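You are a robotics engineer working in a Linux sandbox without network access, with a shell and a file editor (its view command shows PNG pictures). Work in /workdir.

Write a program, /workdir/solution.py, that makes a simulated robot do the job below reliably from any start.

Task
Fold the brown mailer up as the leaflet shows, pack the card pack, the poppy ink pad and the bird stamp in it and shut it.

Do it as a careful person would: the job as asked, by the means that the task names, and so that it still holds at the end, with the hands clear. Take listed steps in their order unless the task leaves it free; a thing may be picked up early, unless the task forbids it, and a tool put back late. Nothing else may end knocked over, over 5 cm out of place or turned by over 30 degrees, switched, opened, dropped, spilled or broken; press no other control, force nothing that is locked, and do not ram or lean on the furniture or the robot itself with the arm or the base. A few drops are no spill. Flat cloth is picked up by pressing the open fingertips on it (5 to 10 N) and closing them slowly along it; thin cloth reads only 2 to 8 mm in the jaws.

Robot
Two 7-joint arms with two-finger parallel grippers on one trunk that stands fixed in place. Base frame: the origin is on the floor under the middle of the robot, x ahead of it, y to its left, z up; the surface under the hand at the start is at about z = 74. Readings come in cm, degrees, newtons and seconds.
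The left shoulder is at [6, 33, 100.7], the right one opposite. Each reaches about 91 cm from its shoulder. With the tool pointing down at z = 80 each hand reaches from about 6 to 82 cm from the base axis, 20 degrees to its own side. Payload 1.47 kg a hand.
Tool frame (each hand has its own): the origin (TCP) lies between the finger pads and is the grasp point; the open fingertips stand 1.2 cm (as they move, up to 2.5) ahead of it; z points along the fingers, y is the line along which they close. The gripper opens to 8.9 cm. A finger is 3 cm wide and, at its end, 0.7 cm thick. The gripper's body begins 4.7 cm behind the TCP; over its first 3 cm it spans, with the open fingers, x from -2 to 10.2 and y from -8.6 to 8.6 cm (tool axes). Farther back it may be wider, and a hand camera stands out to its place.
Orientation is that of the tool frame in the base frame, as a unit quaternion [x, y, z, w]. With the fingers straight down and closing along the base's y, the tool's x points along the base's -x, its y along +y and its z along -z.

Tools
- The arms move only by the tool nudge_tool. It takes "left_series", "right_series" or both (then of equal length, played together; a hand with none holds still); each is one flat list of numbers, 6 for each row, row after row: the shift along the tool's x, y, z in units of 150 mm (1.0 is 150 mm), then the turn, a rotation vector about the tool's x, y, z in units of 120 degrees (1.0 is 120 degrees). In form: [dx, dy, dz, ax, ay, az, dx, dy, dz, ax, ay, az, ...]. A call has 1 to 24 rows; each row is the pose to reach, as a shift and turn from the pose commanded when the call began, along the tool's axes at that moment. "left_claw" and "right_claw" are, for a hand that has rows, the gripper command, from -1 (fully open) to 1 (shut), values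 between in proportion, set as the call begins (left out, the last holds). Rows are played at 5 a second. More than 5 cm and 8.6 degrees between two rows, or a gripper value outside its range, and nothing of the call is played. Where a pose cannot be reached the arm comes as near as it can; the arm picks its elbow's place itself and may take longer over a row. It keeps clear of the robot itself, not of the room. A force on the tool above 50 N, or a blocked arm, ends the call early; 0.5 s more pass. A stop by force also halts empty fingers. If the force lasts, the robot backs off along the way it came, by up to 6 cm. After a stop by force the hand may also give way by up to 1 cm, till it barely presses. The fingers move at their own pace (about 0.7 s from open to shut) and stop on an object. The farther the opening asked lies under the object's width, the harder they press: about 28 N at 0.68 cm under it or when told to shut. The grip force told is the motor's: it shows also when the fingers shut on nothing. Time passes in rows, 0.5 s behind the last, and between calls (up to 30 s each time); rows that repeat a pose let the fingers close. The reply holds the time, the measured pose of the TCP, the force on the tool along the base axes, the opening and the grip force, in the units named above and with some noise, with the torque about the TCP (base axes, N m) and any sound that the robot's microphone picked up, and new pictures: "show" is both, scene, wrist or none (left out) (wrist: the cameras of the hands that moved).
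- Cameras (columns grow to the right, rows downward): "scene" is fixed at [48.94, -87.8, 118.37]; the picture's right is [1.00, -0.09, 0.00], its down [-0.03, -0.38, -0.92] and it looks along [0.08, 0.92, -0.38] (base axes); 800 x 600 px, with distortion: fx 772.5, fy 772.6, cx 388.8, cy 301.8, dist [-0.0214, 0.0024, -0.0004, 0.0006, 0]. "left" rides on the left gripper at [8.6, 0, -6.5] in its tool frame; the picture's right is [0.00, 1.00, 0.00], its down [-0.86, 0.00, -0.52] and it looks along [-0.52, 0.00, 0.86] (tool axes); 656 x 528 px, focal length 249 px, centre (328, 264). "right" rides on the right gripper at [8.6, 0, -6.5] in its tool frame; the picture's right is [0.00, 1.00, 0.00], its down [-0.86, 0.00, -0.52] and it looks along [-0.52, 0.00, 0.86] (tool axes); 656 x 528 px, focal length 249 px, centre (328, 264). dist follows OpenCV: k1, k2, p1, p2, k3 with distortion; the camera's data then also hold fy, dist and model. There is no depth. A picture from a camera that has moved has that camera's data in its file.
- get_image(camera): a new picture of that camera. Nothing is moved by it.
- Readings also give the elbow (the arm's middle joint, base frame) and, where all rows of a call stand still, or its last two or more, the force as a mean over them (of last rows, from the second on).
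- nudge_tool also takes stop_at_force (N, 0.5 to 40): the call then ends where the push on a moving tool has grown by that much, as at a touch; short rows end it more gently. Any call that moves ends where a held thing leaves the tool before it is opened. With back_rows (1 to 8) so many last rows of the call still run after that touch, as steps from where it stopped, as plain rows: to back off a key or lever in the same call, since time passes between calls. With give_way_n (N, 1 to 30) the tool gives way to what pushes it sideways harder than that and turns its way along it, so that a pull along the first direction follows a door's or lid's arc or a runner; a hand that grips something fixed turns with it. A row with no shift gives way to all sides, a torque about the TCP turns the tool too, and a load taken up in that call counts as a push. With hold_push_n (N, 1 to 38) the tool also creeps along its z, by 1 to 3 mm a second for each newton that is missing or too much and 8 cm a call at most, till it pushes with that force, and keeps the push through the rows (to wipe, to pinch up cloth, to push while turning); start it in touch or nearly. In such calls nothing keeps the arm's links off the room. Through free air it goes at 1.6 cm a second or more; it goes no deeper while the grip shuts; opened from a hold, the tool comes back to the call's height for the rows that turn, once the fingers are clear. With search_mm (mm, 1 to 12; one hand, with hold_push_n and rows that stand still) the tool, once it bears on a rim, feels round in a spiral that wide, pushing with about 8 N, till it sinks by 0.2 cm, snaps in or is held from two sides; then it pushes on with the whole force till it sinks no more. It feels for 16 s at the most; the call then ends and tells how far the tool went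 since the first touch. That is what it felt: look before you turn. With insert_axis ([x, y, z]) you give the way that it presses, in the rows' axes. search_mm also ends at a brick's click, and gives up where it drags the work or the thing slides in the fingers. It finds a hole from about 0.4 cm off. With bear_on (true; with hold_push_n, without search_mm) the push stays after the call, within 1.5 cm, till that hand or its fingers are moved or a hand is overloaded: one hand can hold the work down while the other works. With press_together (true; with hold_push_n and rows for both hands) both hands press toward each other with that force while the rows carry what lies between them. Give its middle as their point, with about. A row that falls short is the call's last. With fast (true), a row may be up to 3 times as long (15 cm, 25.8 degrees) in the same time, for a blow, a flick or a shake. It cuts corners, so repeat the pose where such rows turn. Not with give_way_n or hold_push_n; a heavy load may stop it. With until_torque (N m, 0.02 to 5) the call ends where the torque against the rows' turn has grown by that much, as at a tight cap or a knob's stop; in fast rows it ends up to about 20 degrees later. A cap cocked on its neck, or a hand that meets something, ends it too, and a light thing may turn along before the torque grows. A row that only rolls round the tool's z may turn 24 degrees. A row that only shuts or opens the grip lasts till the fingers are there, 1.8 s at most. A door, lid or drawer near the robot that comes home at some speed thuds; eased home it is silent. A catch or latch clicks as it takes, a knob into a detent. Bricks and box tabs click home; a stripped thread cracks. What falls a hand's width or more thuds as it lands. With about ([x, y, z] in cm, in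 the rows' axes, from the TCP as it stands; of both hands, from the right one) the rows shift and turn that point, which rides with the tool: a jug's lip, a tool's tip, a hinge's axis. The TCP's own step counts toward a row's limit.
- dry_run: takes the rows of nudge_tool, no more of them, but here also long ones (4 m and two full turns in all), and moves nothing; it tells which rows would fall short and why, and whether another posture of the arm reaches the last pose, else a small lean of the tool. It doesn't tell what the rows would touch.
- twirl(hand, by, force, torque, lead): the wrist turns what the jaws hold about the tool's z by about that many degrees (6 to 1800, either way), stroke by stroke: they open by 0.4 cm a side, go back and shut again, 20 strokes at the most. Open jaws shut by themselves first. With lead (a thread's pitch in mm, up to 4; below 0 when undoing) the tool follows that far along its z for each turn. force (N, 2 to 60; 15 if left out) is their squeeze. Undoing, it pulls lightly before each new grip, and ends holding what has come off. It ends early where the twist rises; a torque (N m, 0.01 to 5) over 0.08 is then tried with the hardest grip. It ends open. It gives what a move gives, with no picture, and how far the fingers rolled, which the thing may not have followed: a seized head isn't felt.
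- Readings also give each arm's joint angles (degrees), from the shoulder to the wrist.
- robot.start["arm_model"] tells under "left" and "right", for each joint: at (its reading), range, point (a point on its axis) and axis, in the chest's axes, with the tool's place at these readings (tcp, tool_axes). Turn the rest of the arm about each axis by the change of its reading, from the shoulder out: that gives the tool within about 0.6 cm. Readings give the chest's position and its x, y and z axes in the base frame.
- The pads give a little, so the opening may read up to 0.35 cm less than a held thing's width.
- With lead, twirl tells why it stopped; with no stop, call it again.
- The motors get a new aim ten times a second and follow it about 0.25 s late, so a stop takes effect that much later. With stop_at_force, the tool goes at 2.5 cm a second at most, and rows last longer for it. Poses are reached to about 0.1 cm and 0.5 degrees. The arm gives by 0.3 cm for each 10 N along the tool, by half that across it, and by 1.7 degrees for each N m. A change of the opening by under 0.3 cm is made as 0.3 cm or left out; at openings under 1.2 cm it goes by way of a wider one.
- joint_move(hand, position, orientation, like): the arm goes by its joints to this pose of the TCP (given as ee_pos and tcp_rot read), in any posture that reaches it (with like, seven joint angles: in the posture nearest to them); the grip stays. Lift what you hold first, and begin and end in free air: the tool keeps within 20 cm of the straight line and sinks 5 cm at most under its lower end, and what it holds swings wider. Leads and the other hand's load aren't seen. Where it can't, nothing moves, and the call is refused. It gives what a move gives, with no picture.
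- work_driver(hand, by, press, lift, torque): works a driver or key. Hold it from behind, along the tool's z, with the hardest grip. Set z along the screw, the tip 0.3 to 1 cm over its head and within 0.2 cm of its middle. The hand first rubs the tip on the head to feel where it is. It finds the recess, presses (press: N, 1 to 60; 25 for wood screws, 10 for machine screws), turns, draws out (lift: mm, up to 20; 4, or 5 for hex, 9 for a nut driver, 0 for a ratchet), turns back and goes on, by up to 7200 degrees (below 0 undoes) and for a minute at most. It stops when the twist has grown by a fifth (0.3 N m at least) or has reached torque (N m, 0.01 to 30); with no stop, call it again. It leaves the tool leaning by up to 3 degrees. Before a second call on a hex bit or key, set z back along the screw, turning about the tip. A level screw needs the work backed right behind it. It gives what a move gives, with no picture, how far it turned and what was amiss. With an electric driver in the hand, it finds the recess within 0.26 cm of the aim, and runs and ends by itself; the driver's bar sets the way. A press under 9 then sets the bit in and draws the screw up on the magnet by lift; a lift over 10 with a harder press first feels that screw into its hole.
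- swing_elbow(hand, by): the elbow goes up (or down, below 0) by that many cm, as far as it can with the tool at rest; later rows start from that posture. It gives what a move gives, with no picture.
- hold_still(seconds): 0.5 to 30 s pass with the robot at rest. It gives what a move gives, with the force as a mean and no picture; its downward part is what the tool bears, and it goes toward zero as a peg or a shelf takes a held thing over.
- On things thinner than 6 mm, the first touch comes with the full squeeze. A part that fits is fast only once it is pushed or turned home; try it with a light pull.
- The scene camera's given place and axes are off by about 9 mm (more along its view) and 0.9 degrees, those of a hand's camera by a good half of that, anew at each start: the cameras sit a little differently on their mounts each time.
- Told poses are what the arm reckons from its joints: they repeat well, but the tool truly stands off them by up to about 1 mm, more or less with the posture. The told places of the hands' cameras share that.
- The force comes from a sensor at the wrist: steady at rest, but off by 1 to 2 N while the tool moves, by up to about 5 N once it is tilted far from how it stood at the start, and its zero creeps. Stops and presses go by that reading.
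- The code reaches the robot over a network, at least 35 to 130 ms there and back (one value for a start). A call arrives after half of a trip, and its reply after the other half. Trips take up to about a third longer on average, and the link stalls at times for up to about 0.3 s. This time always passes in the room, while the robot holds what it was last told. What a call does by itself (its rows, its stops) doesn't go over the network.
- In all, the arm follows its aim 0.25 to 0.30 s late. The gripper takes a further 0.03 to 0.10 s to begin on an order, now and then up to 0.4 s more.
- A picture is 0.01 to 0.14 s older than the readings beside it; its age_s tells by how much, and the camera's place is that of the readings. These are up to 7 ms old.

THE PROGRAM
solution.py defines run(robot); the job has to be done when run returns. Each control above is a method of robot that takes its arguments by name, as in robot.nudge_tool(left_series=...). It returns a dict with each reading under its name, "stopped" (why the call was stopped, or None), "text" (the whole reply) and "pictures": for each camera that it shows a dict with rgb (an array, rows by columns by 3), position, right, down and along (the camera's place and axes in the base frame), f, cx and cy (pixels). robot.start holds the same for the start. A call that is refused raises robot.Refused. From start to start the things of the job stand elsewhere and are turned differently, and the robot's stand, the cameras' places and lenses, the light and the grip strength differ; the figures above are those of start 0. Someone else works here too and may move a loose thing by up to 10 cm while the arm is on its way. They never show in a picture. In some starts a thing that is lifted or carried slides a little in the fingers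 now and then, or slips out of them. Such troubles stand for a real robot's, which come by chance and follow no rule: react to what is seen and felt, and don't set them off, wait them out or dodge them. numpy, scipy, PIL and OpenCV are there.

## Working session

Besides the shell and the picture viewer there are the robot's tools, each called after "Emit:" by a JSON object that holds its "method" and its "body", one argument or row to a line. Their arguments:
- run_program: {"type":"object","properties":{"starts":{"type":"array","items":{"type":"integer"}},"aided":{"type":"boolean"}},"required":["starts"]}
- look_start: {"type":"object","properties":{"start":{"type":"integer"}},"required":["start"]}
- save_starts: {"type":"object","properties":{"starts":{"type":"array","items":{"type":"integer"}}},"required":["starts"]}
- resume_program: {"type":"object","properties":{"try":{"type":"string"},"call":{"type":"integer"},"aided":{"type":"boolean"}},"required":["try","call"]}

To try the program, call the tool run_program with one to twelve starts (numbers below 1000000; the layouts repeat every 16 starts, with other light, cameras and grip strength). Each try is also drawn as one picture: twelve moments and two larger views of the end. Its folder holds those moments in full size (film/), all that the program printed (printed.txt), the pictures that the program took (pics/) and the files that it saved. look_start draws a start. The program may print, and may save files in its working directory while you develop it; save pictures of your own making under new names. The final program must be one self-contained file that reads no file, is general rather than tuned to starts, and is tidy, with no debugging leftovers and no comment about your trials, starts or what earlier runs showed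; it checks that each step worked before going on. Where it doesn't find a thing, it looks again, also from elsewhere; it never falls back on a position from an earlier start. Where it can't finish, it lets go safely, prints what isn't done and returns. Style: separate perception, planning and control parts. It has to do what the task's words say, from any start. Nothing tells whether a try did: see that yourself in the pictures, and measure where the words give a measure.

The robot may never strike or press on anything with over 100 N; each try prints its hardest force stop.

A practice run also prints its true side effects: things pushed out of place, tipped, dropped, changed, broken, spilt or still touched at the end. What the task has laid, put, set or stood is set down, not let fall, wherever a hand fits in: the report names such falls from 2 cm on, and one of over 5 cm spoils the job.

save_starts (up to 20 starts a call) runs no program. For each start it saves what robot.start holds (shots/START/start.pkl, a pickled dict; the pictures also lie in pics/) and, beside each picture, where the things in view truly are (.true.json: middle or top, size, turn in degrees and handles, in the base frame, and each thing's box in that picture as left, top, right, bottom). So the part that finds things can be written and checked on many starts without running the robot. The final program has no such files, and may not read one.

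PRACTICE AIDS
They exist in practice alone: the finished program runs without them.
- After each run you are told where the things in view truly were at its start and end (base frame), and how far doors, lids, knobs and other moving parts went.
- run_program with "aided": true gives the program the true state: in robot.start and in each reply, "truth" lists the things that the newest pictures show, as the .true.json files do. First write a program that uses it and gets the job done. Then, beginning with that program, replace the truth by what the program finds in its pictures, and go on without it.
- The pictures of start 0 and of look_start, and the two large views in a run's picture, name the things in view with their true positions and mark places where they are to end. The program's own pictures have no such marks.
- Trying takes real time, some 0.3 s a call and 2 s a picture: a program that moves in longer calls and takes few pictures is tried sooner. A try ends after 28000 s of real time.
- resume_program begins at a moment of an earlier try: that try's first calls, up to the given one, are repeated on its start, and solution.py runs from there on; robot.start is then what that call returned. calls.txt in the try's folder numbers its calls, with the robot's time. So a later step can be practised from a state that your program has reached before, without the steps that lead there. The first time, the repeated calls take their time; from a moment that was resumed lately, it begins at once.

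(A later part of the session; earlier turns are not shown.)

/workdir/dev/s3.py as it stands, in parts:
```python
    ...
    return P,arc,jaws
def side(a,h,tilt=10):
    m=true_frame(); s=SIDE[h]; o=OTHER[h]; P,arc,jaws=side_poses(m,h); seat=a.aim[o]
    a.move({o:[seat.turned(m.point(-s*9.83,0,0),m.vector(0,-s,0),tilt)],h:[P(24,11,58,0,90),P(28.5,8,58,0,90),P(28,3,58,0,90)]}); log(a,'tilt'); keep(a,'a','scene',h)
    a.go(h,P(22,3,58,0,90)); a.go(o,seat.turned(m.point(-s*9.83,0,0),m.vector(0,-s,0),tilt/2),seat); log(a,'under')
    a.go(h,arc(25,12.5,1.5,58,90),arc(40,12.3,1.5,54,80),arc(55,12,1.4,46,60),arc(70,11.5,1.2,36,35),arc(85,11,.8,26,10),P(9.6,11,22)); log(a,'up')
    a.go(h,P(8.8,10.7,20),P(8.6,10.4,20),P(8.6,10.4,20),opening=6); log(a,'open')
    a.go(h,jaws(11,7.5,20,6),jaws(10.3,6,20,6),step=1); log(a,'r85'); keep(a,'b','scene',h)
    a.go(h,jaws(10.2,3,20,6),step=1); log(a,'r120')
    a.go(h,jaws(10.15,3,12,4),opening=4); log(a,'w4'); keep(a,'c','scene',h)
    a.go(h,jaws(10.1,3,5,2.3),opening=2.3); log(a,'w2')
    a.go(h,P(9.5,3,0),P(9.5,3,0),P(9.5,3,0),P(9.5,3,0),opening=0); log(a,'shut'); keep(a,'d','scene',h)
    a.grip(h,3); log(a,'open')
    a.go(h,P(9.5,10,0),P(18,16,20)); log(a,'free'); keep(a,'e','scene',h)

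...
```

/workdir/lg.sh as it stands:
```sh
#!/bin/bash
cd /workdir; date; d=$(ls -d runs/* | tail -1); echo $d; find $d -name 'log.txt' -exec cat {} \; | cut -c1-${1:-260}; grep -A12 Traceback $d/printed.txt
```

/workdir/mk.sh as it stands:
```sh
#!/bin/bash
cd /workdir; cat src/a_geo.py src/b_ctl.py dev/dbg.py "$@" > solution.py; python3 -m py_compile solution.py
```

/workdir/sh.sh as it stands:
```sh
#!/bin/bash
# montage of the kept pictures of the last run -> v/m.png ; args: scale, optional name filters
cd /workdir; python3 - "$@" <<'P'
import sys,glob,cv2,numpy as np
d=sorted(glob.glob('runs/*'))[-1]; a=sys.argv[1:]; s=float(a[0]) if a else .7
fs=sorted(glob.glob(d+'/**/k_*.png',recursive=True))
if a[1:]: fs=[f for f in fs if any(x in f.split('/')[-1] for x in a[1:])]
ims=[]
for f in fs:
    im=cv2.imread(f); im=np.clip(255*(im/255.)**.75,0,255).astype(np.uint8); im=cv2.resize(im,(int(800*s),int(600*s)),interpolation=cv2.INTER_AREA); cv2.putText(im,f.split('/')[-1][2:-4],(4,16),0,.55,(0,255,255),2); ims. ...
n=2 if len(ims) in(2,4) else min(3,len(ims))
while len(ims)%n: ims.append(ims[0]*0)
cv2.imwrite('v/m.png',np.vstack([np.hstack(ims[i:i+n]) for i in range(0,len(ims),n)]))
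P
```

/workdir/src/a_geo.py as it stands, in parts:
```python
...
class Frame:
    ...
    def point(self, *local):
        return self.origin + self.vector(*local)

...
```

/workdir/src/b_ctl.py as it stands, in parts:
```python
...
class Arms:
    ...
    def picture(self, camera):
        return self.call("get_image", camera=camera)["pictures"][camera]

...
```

View /workdir/v/leaflet0.png

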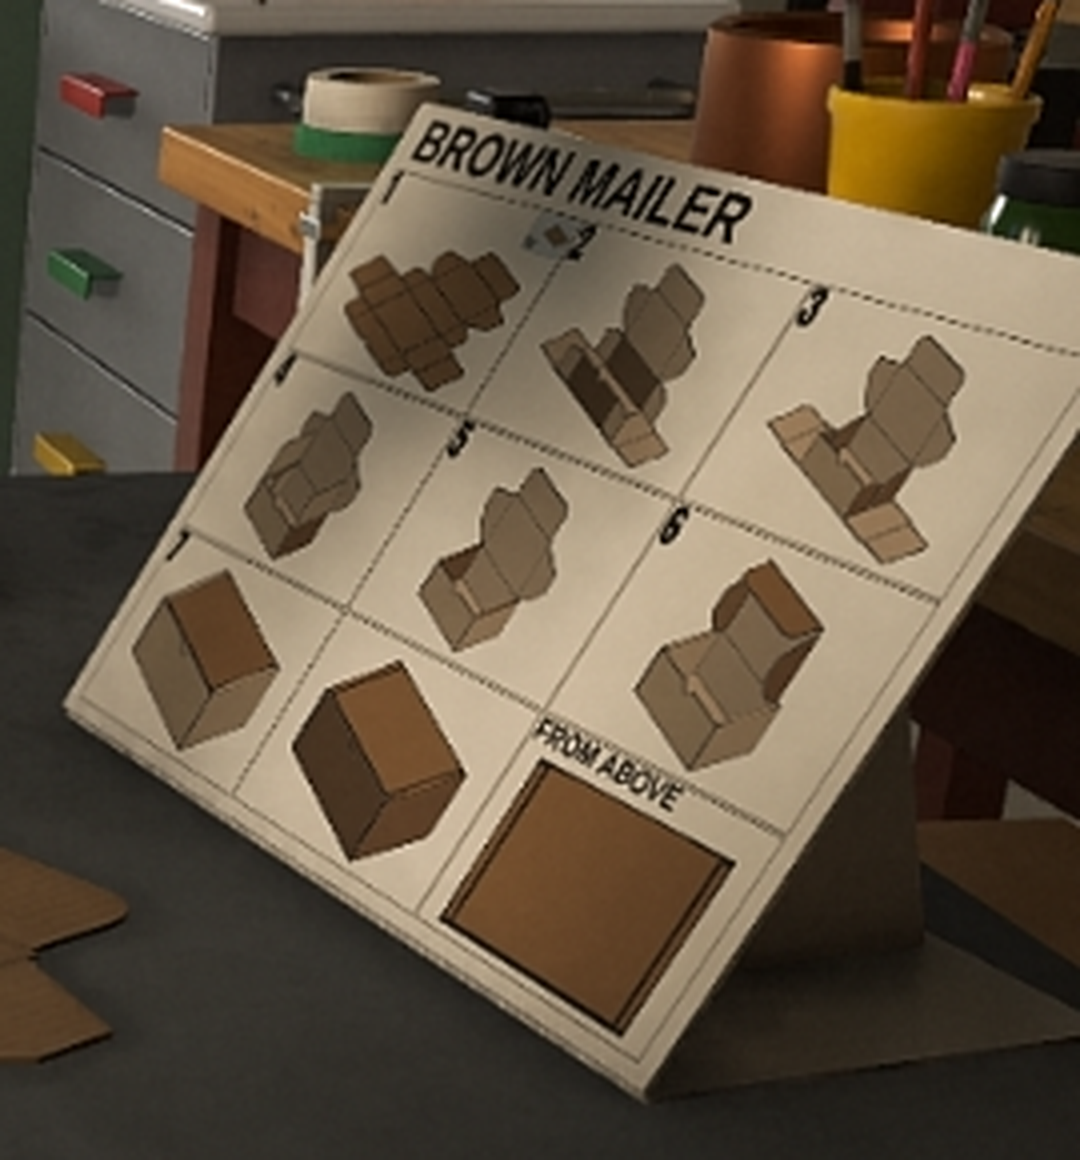

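```bash
cd /workdir && ls runs | tail -5; cat runs/025*/calls.txt | cut -c1-140 | tail -30; find runs/025* -name log.txt -exec cat {} \; ; find runs/024* -name log.txt -exec cat {} \;; cat dev/mock.py
```

```text
022_start15
023_start15
024_start15
025_start15
026_start15
41 102.1 s nudge_tool
42 105.4 s nudge_tool
43 109.1 s hold_still
44 110.5 s nudge_tool
45 111.8 s nudge_tool
46 114.5 s nudge_tool
47 118.1 s hold_still
48 119.5 s nudge_tool
49 121.6 s nudge_tool
50 121.6 s get_image
51 121.7 s get_image
52 122.7 s nudge_tool
53 123.7 s nudge_tool
54 127.6 s nudge_tool
55 128.8 s nudge_tool
56 130.4 s nudge_tool
57 130.4 s get_image
58 130.5 s get_image
59 131.9 s nudge_tool
60 132.7 s nudge_tool
61 132.7 s get_image
62 132.8 s get_image
63 134.2 s nudge_tool
64 135.5 s nudge_tool
65 135.6 s get_image
66 135.7 s get_image
67 137.1 s nudge_tool
68 138.6 s nudge_tool
69 138.7 s get_image
70 138.8 s get_image
seat #3 t93 |l[-3.5 -6.1 3.7] F[0.9 -0.3 2.4] w0.27 | rw=6 F=90 B=74 c=(47.3,24.6,74.2,-90.0,0)
ear1 #8 t105 |l[-3.5 -6.1 3.7] F[-2.0 -0.6 3.9] w0.31 |r[6.1 2.9 3.0] F[0.4 -0.0 -0.5] | rbe=137 c=(47.3,24.7,74.2,-90.0,0)
out #10 t110 |l[-3.5 -6.1 3.7] F[-0.9 0.0 2.7] w0.27 |r[17.8 2.3 2.9] F[-0.3 -0.1 -0.5] | rbe=78 B=72 c=(47.3,24.6,74.2,-90.0,0)
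ear-1 #12 t114 |l[-3.5 -6.1 3.7] F[-1.4 -0.3 3.6] w0.27 |r[6.1 -2.9 3.0] F[0.5 1.2 -0.7] | rfe=148 c=(47.3,24.7,74.2,-90.0,0)
out #14 t120 |l[-3.5 -6.1 3.6] F[-1.3 -0.3 4.0] w0.27 |r[18.0 -2.5 3.0] F[-0.1 0.4 -0.7] | rfe=84 c=(47.3,24.6,74.1,-90.0,0)
tilt #15 t122 |l[-3.7 -6.1 4.7] F[1.1 0.4 2.2] w0.31 |r[28.5 -0.0 3.0] F[0.0 0.2 -0.4] | lt=3 lo=2 c=(47.3,25.1,75.5,-90.0,5)
under #19 t124 |l[-3.1 -6.1 3.9] F[-16.8 -3.0 7.1] w0.31 |r[24.3 -0.1 3.2] F[11.3 1.9 4.6] | lt=1 lo=0 ri=17 rt=14 B=69 c=(47.5,26.0,74.4,-89.0,1)
up #20 t128 |l[-3.2 -6.1 3.7] F[0.0 0.6 1.8] w0.31 |r[9.9 -0.1 11.1] F[0.4 -0.4 -0.2] | rt=-1 c=(47.4,24.9,74.2,-90.0,0)
open #21 t129 |l[-3.2 -6.1 3.7] F[0.3 0.6 1.7] w0.31 |r[9.1 -0.1 10.8] F[0.1 -0.0 -0.3] w6.01 | 
r85 #22 t130 |l[-3.2 -6.1 3.7] F[-0.1 0.6 1.6] w0.31 |r[7.8 -0.2 7.2] F[-0.1 -0.2 -0.2] w6.01 | ri=25
r120 #25 t132 |l[-3.2 -6.1 3.7] F[0.1 0.4 1.4] w0.31 |r[7.6 -0.2 4.2] F[0.3 -0.8 0.8] w6.01 | 
w4 #26 t133 |l[-3.2 -6.1 3.7] F[0.7 1.1 1.1] w0.31 |r[8.6 -0.2 3.5] F[0.9 -1.1 -0.2] w4.06 | 
w2 #29 t134 |l[-3.2 -6.1 3.7] F[-0.2 0.7 1.6] w0.31 |r[9.3 -0.1 3.3] F[-0.3 -0.2 0.1] w2.3 | 
shut #30 t136 |l[-3.2 -6.1 3.6] F[2.4 0.9 1.5] w0.31 |r[9.6 -0.2 3.2] F[-2.5 -1.7 1.4] w0.31 | rfe=89 c=(47.4,24.8,74.2,-90.0,0)
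open #33 t137 |l[-3.2 -6.1 3.7] F[0.0 0.4 1.4] w0.31 |r[9.9 -0.1 3.1] F[-0.2 -0.1 -0.2] w3.0 | rfe=84 rbe=72 c=(47.4,24.9,74.2,-90.0,0)
free #34 t139 |l[-3.2 -6.1 3.7] F[-0.6 0.0 1.9] w0.27 |r[18.3 -0.2 16.1] F[-0.0 -0.3 -0.4] w3.0 | 
posture #1 t2 |l[-2.5 -9.4 23.6] F[0.1 -0.1 0.5] w8.89 |r[37.5 -10.3 25.7] F[0.3 -0.4 0.1] w8.89 | c=(53.7,23.5,74.1,-89.0,0)
drag #5 t9 |l[-0.2 3.2 3.9] F[0.1 -0.1 -0.1] w8.89 | c=(48.4,23.3,74.1,-89.0,0)
seesaw #7 t14 |l[0.0 -11.3 -0.6] F[0.3 -1.7 6.1] w8.93 |r[19.0 20.9 4.0] F[-0.1 0.2 -0.9] | F=-5 c=(47.3,23.3,78.5,-89.0,26)
under #10 t15 |l[0.1 -11.4 -0.5] F[0.9 -1.5 6.0] w8.93 |r[10.5 20.8 2.8] F[-0.3 0.2 -0.5] | B=-2 c=(47.4,23.3,78.3,-89.0,25)
hold #13 t20 |l[-1.0 -1.2 0.3] F[-1.7 -6.6 23.8] w8.93 |r[10.6 19.7 2.7] F[0.2 -0.3 -2.7] | F=1 B=13 lid=5 rw=17 c=(48.4,23.4,74.1,-89.0,0)
a55 #14 t22 |l[-1.0 -1.2 0.3] F[-1.8 -5.2 22.7] w8.93 |r[9.9 15.5 11.2] F[2.3 1.2 -1.9] | B=50 lid=7 c=(48.5,23.5,74.1,-88.0,0)
a96 #15 t25 |l[-1.0 -1.2 0.3] F[-1.6 -5.2 23.2] w8.93 |r[9.7 5.4 14.6] F[0.6 1.3 -0.1] | B=93 rw=9
a52 #16 t28 |l[-0.9 -1.2 0.3] F[-1.8 -5.1 23.0] w8.93 |r[9.9 16.1 10.6] F[1.0 0.6 -0.9] | B=55 lid=2
hold2 #19 t35 |l[-14.4 -1.1 1.4] F[6.2 -6.9 37.0] w6.28 |r[10.2 17.6 10.6] F[0.3 0.5 -0.9] | B=49 rw=7 c=(47.3,24.4,74.2,-90.0,0)
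a110 #20 t38 |l[-14.4 -1.1 1.4] F[5.9 -7.0 37.0] w6.28 |r[9.5 2.4 14.2] F[0.6 1.1 -0.6] | lid=4 c=(47.3,24.4,74.3,-90.0,1)
a143 #21 t40 |l[-14.4 -1.1 1.4] F[6.0 -6.9 37.1] w6.28 |r[9.5 -4.3 10.3] F[-0.1 2.1 0.3] | lbe=-3 lid=9 c=(47.3,24.4,74.2,-90.0,0)
held #23 t50 |l[-14.4 -1.1 1.4] F[6.0 -6.7 37.0] w6.28 |r[9.5 -4.3 10.3] F[0.0 1.3 0.4] | rbe=-2
free #25 t54 |l[-14.5 -1.1 1.4] F[5.8 -7.1 37.1] w6.28 |r[20.9 16.2 15.4] F[0.4 0.1 -0.9] | B=77 lbe=-1 lid=1
pre #28 t63 |l[-15.2 2.2 1.4] F[6.0 -8.4 37.3] w6.28 |r[-4.4 -16.1 -2.0] F[0.4 -0.4 -0.5] | c=(47.2,24.5,74.2,-90.0,0)
a56 #29 t66 |l[-15.3 2.1 1.4] F[5.9 -7.8 37.5] w6.32 |r[-4.6 -10.7 3.9] F[0.7 -3.8 -1.4] | F=56 c=(47.4,24.5,74.2,-90.0,0)
a142 #30 t69 |l[-15.3 2.1 1.4] F[6.1 -7.4 37.3] w6.32 |r[-4.6 -3.3 3.2] F[0.5 -4.9 5.9] | F=138 lfe=-3 rfe=-2 c=(47.4,24.5,74.1,-90.0,0)
held #31 t80 |l[-15.3 2.1 1.4] F[5.9 -7.0 37.1] w6.32 |r[-4.6 -3.2 3.1] F[-0.7 -3.4 4.7] | lfe=-6 rfe=-6
back #32 t82 |l[-15.3 2.1 1.4] F[5.9 -7.1 37.3] w6.32 |r[-4.5 -10.1 4.1] F[-0.0 -0.2 -0.4] | F=82 lfe=-1 rfe=-1 c=(47.4,24.5,74.2,-90.0,0)
free #34 t87 |l[-22.0 -4.1 16.3] F[-0.2 0.2 0.1] w5.93 |r[28.2 -2.1 20.0] F[0.2 0.4 0.0] | 
"""kinematic mock: python3 dev/mock.py [x y yaw] runs solution.py and prints the worst margins per log() section"""
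import sys; sys.path.insert(0,'/workdir/dev'); sys.path.insert(0,'/workdir')
from kin import *
from scipy.spatial import ConvexHull
import cv2
def track(K,q,p,R):
    for it in range(12):
        pp,RR,P,A=K.fk(q)
        e=np.r_[p-pp,25*Rot.from_matrix(R@RR.T).as_rotvec()]; n=np.linalg.norm(e)
        if n<.02: break
        J=np.vstack([np.cross(A,pp-P).T,25*A.T])
        q=q+np.degrees(J.T@np.linalg.solve(J@J.T+np.eye(6)*.3,e*min(1,2.5/n)))
    return q,n
def margins(K,q):
    pp,RR,P,A=K.fk(q); J=np.vstack([np.cross(A,pp-P).T,25*A.T])
    m=np.minimum(q-K.rng[:,0],K.rng[:,1]-q); return m.min(),int(m.argmin())+1,np.linalg.svd(J)[1][-1]
def segd(a,b,c,d):
    t=np.linspace(0,1,12)[:,None]; P=a+(b-a)*t; Q=c+(d-c)*t; return np.linalg.norm(P[:,None]-Q[None],axis=2).min()
_H={}
def hulls(w):
    k=round(w,1)
    if k not in _H:
        B=hand_boxes(w); B.append(np.array([[4.3*np.cos(a),4.3*np.sin(a),z] for a in np.arange(8)*np.pi/4 for z in (-15,-28)]))
        pts=[]
        for v in B:
            h=ConvexHull(v); e={tuple(sorted((s[i],s[(i+1)%3]))) for s in h.simplices for i in range(3)}
            pts+=[v[i]+(v[j]-v[i])*t for i,j in e for t in (0,.33,.66,1)]
        _H[k]=([ConvexHull(v).equations for v in B],np.unique(np.round(pts,2),axis=0),B)
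    return _H[k]
PART=['fing','fing2','knuck']*2+['body','box','cam','brack','wrist']
def dist_pts(p,R,w,pts):
    L=(pts-p)@R; d=np.array([(L@E[:,:3].T+E[:,3]).max(1).min() for E in hulls(w)[0]]); return d
def hand_hand(a,b):
    d=dist_pts(*a,hulls(b[2])[1]@b[1].T+b[0]); return d.min()
def card_pts(S,m,angles,res=.5):
    out={}
    for n,(T,t) in S['fold'](angles).items():
        poly=np.array(S['PANELS'][n][3],np.float32); lo,hi=poly.min(0),poly.max(0)
        g=[(x,y) for x in np.arange(lo[0],hi[0],res) for y in np.arange(lo[1],hi[1],res) if cv2.pointPolygonTest(poly,(float(x),float(y)),False)>0]
        g+=[a+(b-a)*k for a,b in zip(poly,np.roll(poly,1,0)) for k in np.linspace(0,1,int(np.linalg.norm(b-a)/.3)+2)]
        g=np.c_[np.array(g),np.full(len(g),.15)]; out[n]=(g@T.T+t)@m.axes.T+m.origin
    return out
def clear(S,m,angles,pose,w,lim=1.5):
    o=[]
    for n,pts in card_pts(S,m,angles).items():
        d=dist_pts(pose.place,pose.axes,w,pts)-.15
        if d.min()<lim: o.append(f"{S['SH'].get(n,n)}:"+'/'.join(f'{PART[i]}{d[i]:.1f}' for i in np.argsort(d)[:2] if d[i]<lim))
    z=(hulls(w)[1]@pose.axes.T+pose.place)[:,2].min()-74
    return ' '.join(o)+f' z{z:.1f}'
def draw(S,m,angles,hands,az=-60,el=20,sc=11,size=420,ctr=(0,3,9)):
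    f=-np.array([np.cos(np.radians(el))*np.cos(np.radians(az)),np.cos(np.radians(el))*np.sin(np.radians(az)),np.sin(np.radians(el))]); r=np.cross(f,[0,0,1]); r/=np.linalg.norm(r); u=np.cross(r,f)
    zb=np.full((size,size),1e9); im=np.full((size,size,3),235,np.uint8); F=[]
    for n,(T,t) in S['fold'](angles).items():
        poly=np.array(S['PANELS'][n][3]); F.append((np.c_[poly,np.full(len(poly),.15)]@T.T+t,(90,160,220),1))
    for (pose,w),col in zip(hands,((200,120,90),(110,190,110),(150,150,150),(150,150,150))):
        for v in hulls(w)[2]:
            V=m.local(v@pose.axes.T+pose.place); F+=[(V[s],col,0) for s in ConvexHull(v).simplices]
    yy,xx=np.mgrid[:size,:size]
    for V,col,edge in F:
        V=V-ctr; P=np.c_[size/2+sc*V@r,size/2-sc*V@u,V@f]; n=np.cross(V-V.mean(0),np.roll(V,1,0)-V.mean(0)).sum(0); n/=np.linalg.norm(n)+1e-9
        k=np.linalg.lstsq(np.c_[P[:,:2],np.ones(len(P))],P[:,2],rcond=None)[0]; M=np.zeros((size,size),np.uint8); pp=[np.round(P[:,:2]).astype(np.int32)]; cv2.fillPoly(M,pp,1)
        if edge: cv2.polylines(M,pp,True,2)
        d=np.clip(k[0]*xx+k[1]*yy+k[2],P[:,2].min(),P[:,2].max()); ok=(M>0)&(d<zb); zb[ok]=d[ok]; im[ok]=np.array(col)*(.55+.45*abs(n@unit3(np.array([.3,-.5,.8])))); im[ok&(M==2)]=0
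    return im
def unit3(v): return v/np.linalg.norm(v)
class Mock:
    class Refused(Exception): pass
    def __init__(s,box,start=15):
        st=pickle.load(open(f'/workdir/shots/{start}/start.pkl','rb')); s.q={h:np.array(st[h+'_joint angles'],float) for h in KIN}; s.w={h:8.9 for h in KIN}; s.t=0; s.box=list(box); s.reset()
        s.cmd={h:KIN[h].fk(s.q[h])[:2] for h in KIN}; s.start=s.rep()
    def reset(s): s.worst={h:[999,0,99,0] for h in KIN}; s.hh=s.aa=99; s.moved=set()
    def rep(s):
        r={'t':s.t,'stopped':None,'text':'','pictures':{},'truth':[{'name':'brown mailer','centre':[s.box[0],s.box[1],74.1],'yaw':s.box[2],'tilt':0}]}
        for h in KIN:
            p,R=s.cmd[h]; r.update({h+'_ee_pos':list(p),h+'_tcp_rot':list(Rot.from_matrix(R).as_quat()),h+'_ft_force':[0,0,0],h+'_wrist_torque':[0,0,0],h+'_width':round(s.w[h],1),h+'_joint angles':list(s.q[h])})
        return r
    def check(s):
        s.hh=min(s.hh,hand_hand(*[(*s.cmd[h],s.w[h]) for h in KIN]))
        A,B=(KIN[h].caps(s.q[h]) for h in KIN); s.aa=min(s.aa,min(segd(a[0],a[1],b[0],b[1])-a[2]-b[2] for a in A[2:] for b in B[2:]))
    def nudge_tool(s,**a):
        c0=dict(s.cmd); ser={h:np.reshape(a[h+'_series'],(-1,6)) for h in KIN if a.get(h+'_series')}
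        for h in ser:
            if h+'_claw' in a: s.w[h]=(1-a[h+'_claw'])*4.45
        n=len(next(iter(ser.values())))
        for i in range(n):
            for h,v in ser.items():
                p=c0[h][0]+c0[h][1]@v[i,:3]*15; R=c0[h][1]@Rot.from_rotvec(np.radians(v[i,3:]*120)).as_matrix(); q0=s.q[h]
                s.q[h],e=track(KIN[h],q0,p,R); s.cmd[h]=(p,R); m,j,sv=margins(KIN[h],s.q[h]); W=s.worst[h]; s.moved.add(h)
                if m<W[0]: W[0],W[1]=m,j
                W[2]=min(W[2],sv if e<.1 else -e); W[3]=max(W[3],abs(s.q[h]-q0).max())
            s.check()
        s.t+=n*.2+.6; return s.rep()
    def hold_still(s,seconds): s.t+=seconds; return s.rep()
    def get_image(s,camera): r=s.rep(); r['pictures']={camera:None}; return r
    def joint_move(s,hand,position,orientation,like):
        R=Rot.from_quat(orientation).as_matrix(); q,ok=KIN[hand].ik(np.array(position),R,like,pull=like); s.q[hand]=q; s.cmd[hand]=(np.array(position),R); s.t+=1.5
        if not ok: print('JM FAIL')
        return s.rep()
def load(path='/workdir/solution.py'):
    S={'MOCK':True}; exec(compile(open(path).read(),path,'exec'),S); return S
if __name__=='__main__':
    S=load(); box=[float(v) for v in sys.argv[1:4]] or [49,23.3,-90]; M=Mock(box)
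    def log(arms,tag,*a,**k):
        print(f"{tag:10s} t{M.t:.0f}",*[f"|{h[0]} lim{W[0]:.0f}(J{W[1]}) sv{W[2]:.1f} dq{W[3]:.0f} {S['r0'](M.q[h])}" for h,W in M.worst.items() if h in M.moved],f'hh{M.hh:.0f} aa{M.aa:.0f}'); M.reset()
    S['log']=log; S['run'](M)
def postures(h,pose,n=40,seed=0):
    K=KIN[h]; rng=np.random.default_rng(seed); out=[]
    for i in range(n):
        j3=rng.uniform(-150,150); az=np.degrees(np.arctan2(abs(pose.place[1]-K.pt[0][1]),pose.place[0]-6))
        q,ok=K.ik(pose.place,pose.axes,[az-j3*.8,rng.uniform(-40,60),j3,110,rng.uniform(-90,90),rng.uniform(0,90),rng.uniform(-150,100)],it=40)
        if ok and K.fk(q)[2][3][2]>106 and all(abs(q-o).max()>20 for o in out): out.append(q)
    return out
def follow(S,h,poses,q):
    K=KIN[h]; w=[999,0,99]
    for r in S['rows_through'](h,poses[0],poses[1:],4.5):
        q,e=track(K,q,r.place,r.axes); m,j,sv=margins(K,q)
        if m<w[0]: w[0],w[1]=m,j
        w[2]=min(w[2],sv if e<.1 else -e)
    return w,q
def best(S,h,poses,k=3,tag=''):
    R=[(follow(S,h,poses,q),q) for q in postures(h,poses[0])]
    R.sort(key=lambda r:-min(r[0][0][0],4*r[0][0][2]))
    for (w,qe),q in R[:k]: print(tag,h[0],f'lim{w[0]:.0f}(J{w[1]}) sv{w[2]:.1f}',S['r0'](q),'->',S['r0'](qe))
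```

```bash
cd /workdir && sed -n 33,50p runs/025*/calls.txt; python3 - <<'P'
import re
s=open('dev/s3.py').read()
s=s.replace("def side(a,h,tilt=10):","def side(a,h,tilt=8):").replace("m.point(-s*9.83,0,0)","m.point(-s*25,0,0)")
open('dev/s3.py','w').write(s)
P
cat > dev/r.py <<'P'
@guarded
def run(a):
    a.picture('scene')
    side(a,'right')
P
./mk.sh dev/s2.py dev/s3.py dev/r.py
```

```text
33 83.8 s nudge_tool
34 86.9 s nudge_tool
35 90.9 s nudge_tool
36 92.6 s nudge_tool
37 93.4 s nudge_tool
38 95.9 s nudge_tool
39 98.2 s joint_move
40 100.1 s nudge_tool
41 102.1 s nudge_tool
42 105.4 s nudge_tool
43 109.1 s hold_still
44 110.5 s nudge_tool
45 111.8 s nudge_tool
46 114.5 s nudge_tool
47 118.1 s hold_still
48 119.5 s nudge_tool
49 121.6 s nudge_tool
50 121.6 s get_image
```

Emit:
{"method": "resume_program", "body": {
  "try": "025_start15",
  "call": 48,
  "aided": true
}}

```text
start 15: the program ran to its end; ended at 138 s after 21 calls; force stops 0; side effects: order box front is still touched; order box right side is still touched; order box right inner is still touched; picture: runs/027_start15/film.png
truly, at the start (base frame, cm): brown mailer middle [53.7, 23.5, 74.1], turned -89.0 degrees; card pack middle [70.5, -16.4, 75.2], turned -80.0 degrees; brown mailer inside top [54.1, 23.5, 74.3], turned -89.0 degrees; poppy ink pad middle [61.6, -17.6, 75.2], turned -87.0 degrees; bird stamp middle [53.2, -18.7, 75.3], turned -77.0 degrees; brown mailer front wall middle [44.0, 23.3, 74.1], turned to 0.0 degrees (shut 90.0, open 0.0); brown mailer left front ear middle [43.9, 35.6, 74.1], turned to -0.0 degrees (shut 90.0, open 0.0); brown mailer left outer wall middle [53.5, 37.0, 74.1], turned to 0.0 degrees (shut 90.0, open 0.0); brown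 mailer right front ear middle [44.2, 11.1, 74.1], turned to -0.0 degrees (shut 90.0, open 0.0); brown mailer left wall top middle [53.5, 40.9, 74.1], turned to 0.0 degrees (shut 90.0, open 0.0); brown mailer right outer wall middle [53.9, 10.0, 74.1], turned to 0.0 degrees (shut 90.0, open 0.0); brown mailer back wall middle [63.5, 23.6, 74.1], turned to -0.0 degrees (shut 90.0, open 0.0); order tray middle [62.1, -17.5, 74.6], turned -83.0 degrees; brown mailer left inner wall middle [53.4, 44.9, 74.1], turned to 0.0 degrees (shut 90.0, open 0.0); brown mailer left back ear middle [63.2, 35.9, 74.1], turned to 0.0 degrees (shut 90.0, open 0.0); brown mailer right inner wall middle [54.0, 2.1, 74.1], turned to 0.0 degrees (shut 90.0, open 0.0)
truly, at the end (base frame, cm): brown mailer middle [47.3, 24.4, 74.2], turned -91.0 degrees; card pack middle [70.5, -16.4, 75.2], turned -80.0 degrees; brown mailer inside top [47.7, 24.4, 74.3], turned -91.0 degrees; poppy ink pad middle [61.6, -17.6, 75.2], turned -87.0 degrees; bird stamp middle [53.2, -18.7, 75.3], turned -77.0 degrees; brown mailer right inner wall middle [47.2, 17.5, 79.8], turned to 108.5 degrees (shut 90.0, open 0.0); brown mailer right wall top middle [47.2, 14.6, 81.8], turned to 21.7 degrees (shut 90.0, open 0.0); brown mailer right outer wall middle [47.2, 14.5, 77.8], turned to 89.5 degrees (shut 90.0, open 0.0); brown mailer right front ear middle [43.8, 14.9, 77.7], turned to 89.5 degrees (shut 90.0, open 0.0); brown mailer front wall middle [41.1, 24.4, 77.8], turned to 90.3 degrees (shut 90.0, open 0.0); brown mailer right back ear middle [51.8, 14.8, 78.4], turned to 89.3 degrees (shut 90.0, open 0.0); brown mailer left front ear middle [41.2, 36.7, 77.7], turned to -0.9 degrees (shut 90.0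, open 0.0); brown mailer back wall middle [54.6, 24.3, 77.6], turned to 71.1 degrees (shut 90.0, open 0.0); brown mailer left outer wall middle [47.4, 37.9, 74.2], turned to 0.4 degrees (shut 90.0, open 0.0); brown mailer right lid wing middle [57.3, 12.9, 86.9], turned to 5.7 degrees (shut 90.0, open 0.0); brown mailer lid middle [57.7, 24.3, 86.8], turned to 0.5 degrees (shut 90.0, open 0.0)
truly, parts that move: brown mailer front wall turns from 90 (shut) to 0 (open) degrees: 0 at the start, 0 to 90.4 on the way, 90.3 at the end; brown mailer left front ear turns from 90 (shut) to 0 (open) degrees: -0 at the start, -0.9 to -0 on the way, -0.9 at the end; brown mailer left outer wall turns from 90 (shut) to 0 (open) degrees: 0 at the start, 0 to 2 on the way, 0.4 at the end; brown mailer right front ear turns from 90 (shut) to 0 (open) degrees: -0 at the start, -0.9 to 147.6 on the way, 89.5 at the end; brown mailer left wall top turns from 90 (shut) to 0 (open) degrees: 0 at the start, 0 to 3.1 on the way, 1.2 at the end; brown mailer right outer wall turns from 90 (shut) to 0 (open) degrees: 0 at the start, -1.9 to 90.3 on the way, 89.5 at the end; brown mailer back wall turns from 90 (shut) to 0 (open) degrees: -0 at the start, -0 to 76.1 on the way, 71.1 at the end; brown mailer left inner wall turns from 90 (shut) to 0 (open) degrees: 0 at the start, 0 to 0 on the way, -0 at the end
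```

```bash
cd /workdir && ./lg.sh && ./sh.sh 0.6
```

```text
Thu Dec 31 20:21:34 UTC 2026
runs/027_start15
tilt #2 t122 |l[-4.0 -6.2 6.5] F[0.5 -0.3 0.3] w0.27 |r[28.2 0.1 3.0] F[0.0 0.5 -0.3] | F=84 ro=-2 rfe=84 lo=2 rbe=78 B=71 lt=3 c=(47.3,24.8,76.9,-90.0,10)
under #6 t124 |l[-3.4 -6.1 3.7] F[0.4 -0.4 3.1] w0.27 |r[22.0 -0.0 2.9] F[-0.4 0.0 -0.6] | ri=7 F=90 rt=7 ro=15 lt=1 c=(47.4,24.6,74.2,-90.0,0)
up #7 t128 |l[-3.5 -6.1 3.7] F[-0.4 0.0 1.4] w0.27 |r[9.6 -0.0 10.9] F[1.6 -0.0 -0.6] | ro=90 rfe=90 rbe=91 rw=6
open #8 t129 |l[-3.4 -6.2 3.6] F[-2.0 0.1 2.5] w0.31 |r[8.8 -0.0 10.6] F[1.4 -0.1 0.7] w5.97 | ri=14 rt=32 lo=0 rbe=94 c=(47.4,24.7,74.1,-90.0,0)
r85 #9 t131 |l[-3.4 -6.2 3.6] F[-1.3 0.1 2.3] w0.31 |r[7.5 -0.1 7.0] F[1.2 -0.2 2.3] w6.01 | ri=34 rt=54 rbe=98
r120 #12 t132 |l[-3.4 -6.2 3.6] F[-0.9 -0.2 2.6] w0.31 |r[7.3 0.1 4.4] F[-0.3 -0.2 4.2] w6.04 | ri=85 rt=35 rbe=93
w4 #13 t134 |l[-3.5 -6.1 3.7] F[1.0 -1.0 2.9] w0.27 |r[7.6 0.1 4.1] F[-3.6 0.0 6.8] w4.88 | ri=104 rt=25 rbe=89 c=(47.3,24.5,74.1,-90.0,0)
w2 #16 t135 |l[-3.5 -6.1 3.7] F[4.6 -0.6 3.1] w0.27 |r[7.6 -0.0 4.3] F[-9.8 -0.5 9.2] w4.72 | ri=107 rt=23 c=(47.3,24.3,74.1,-90.0,0)
shut #17 t136 |l[-3.6 -6.0 3.6] F[7.4 -0.4 3.3] w0.31 |r[7.6 0.0 4.5] F[-12.8 -1.8 13.0] w4.68 | c=(47.2,24.1,74.1,-90.0,0)
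TROUBLE right hand out of reach, approached as far as the arm can: row 1 (row 1: the arm can't take that pose from this posture; short by 0.0 cm and 3.0 degrees) [3 2 -10 148 44 43 47] [49 42 0 85 2 51 -131]
ABORT #20 t138 |l[-3.4 -6.2 3.7] F[3.0 -0.7 2.7] w0.31 |r[7.7 0.1 4.5] F[-1.1 0.8 0.6] w4.6 | c=(47.3,24.4,74.2,-91.0,0)
```

View /workdir/v/m.png

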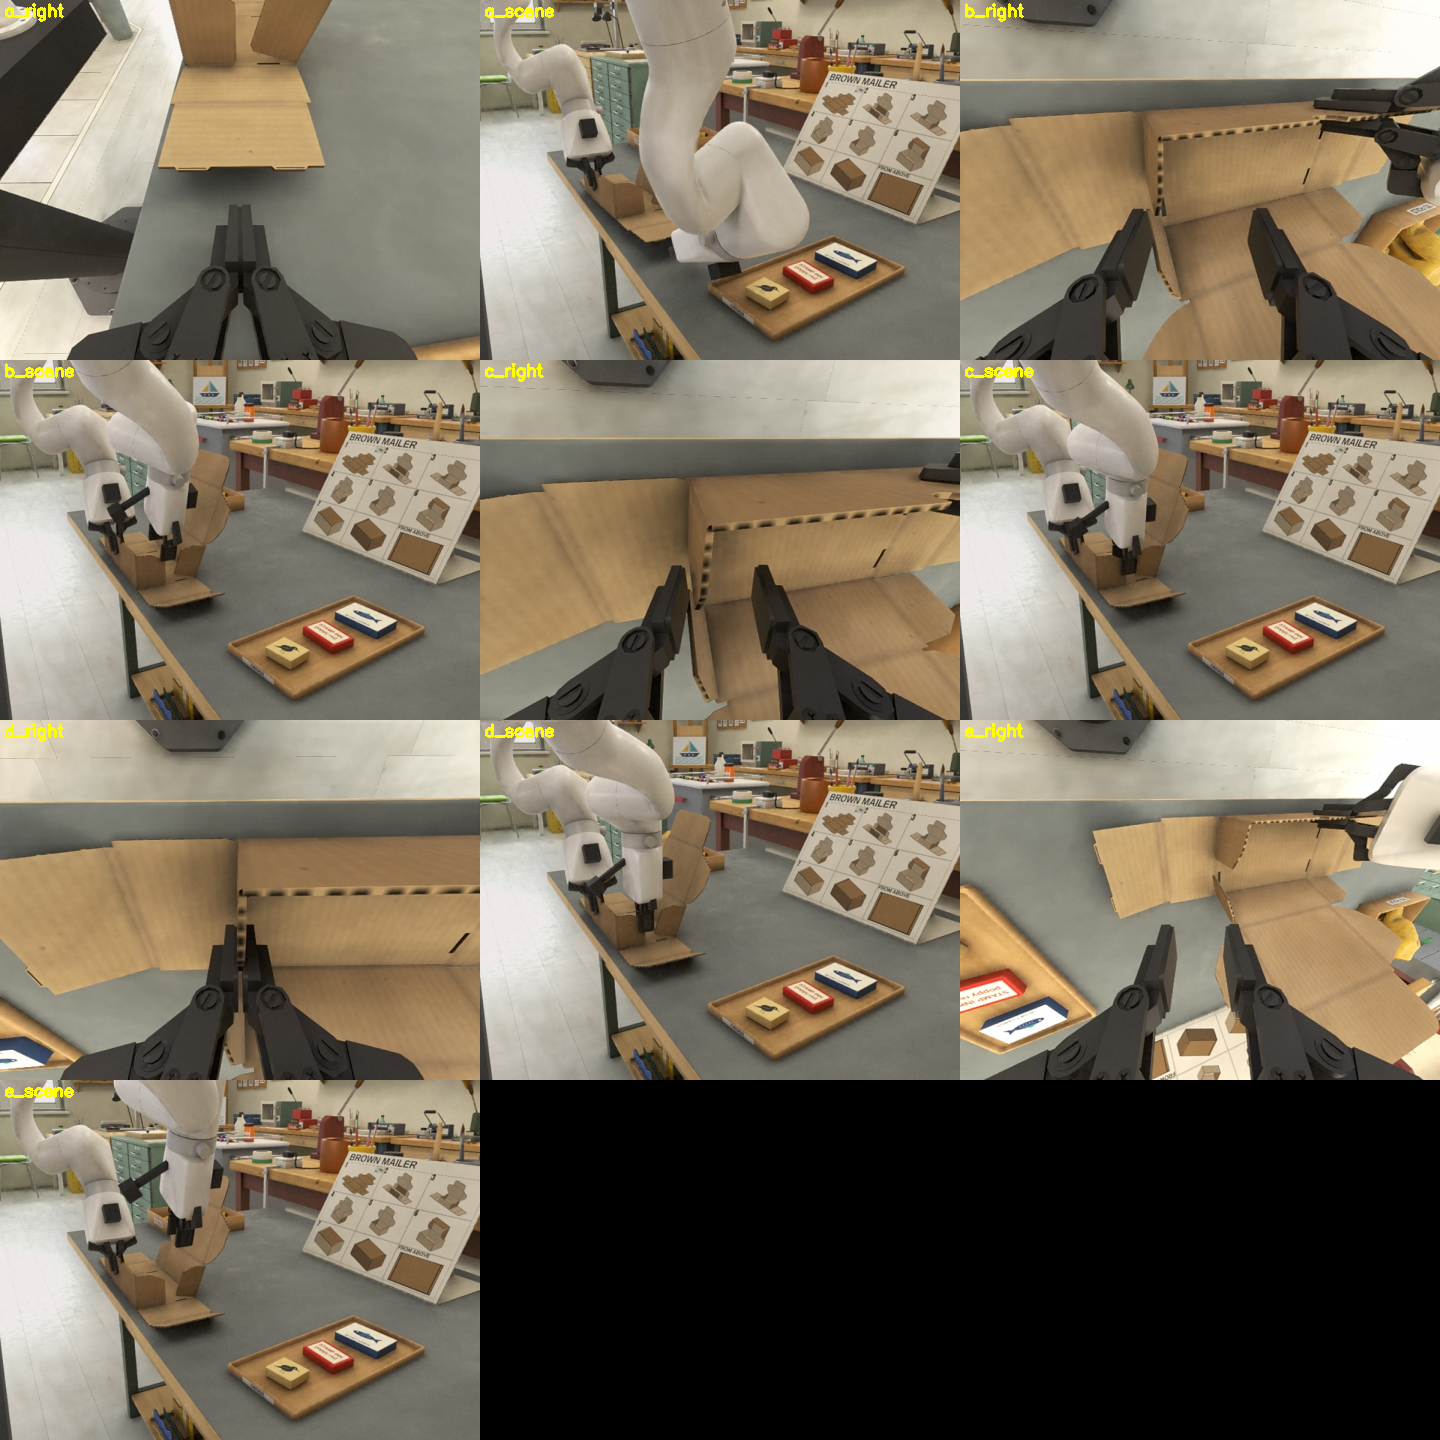

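```bash
cd /workdir && echo 'true' >> lg.sh; ./sh.sh 0.7 b_ c_ d_r z_
```

```text
(no output)
```

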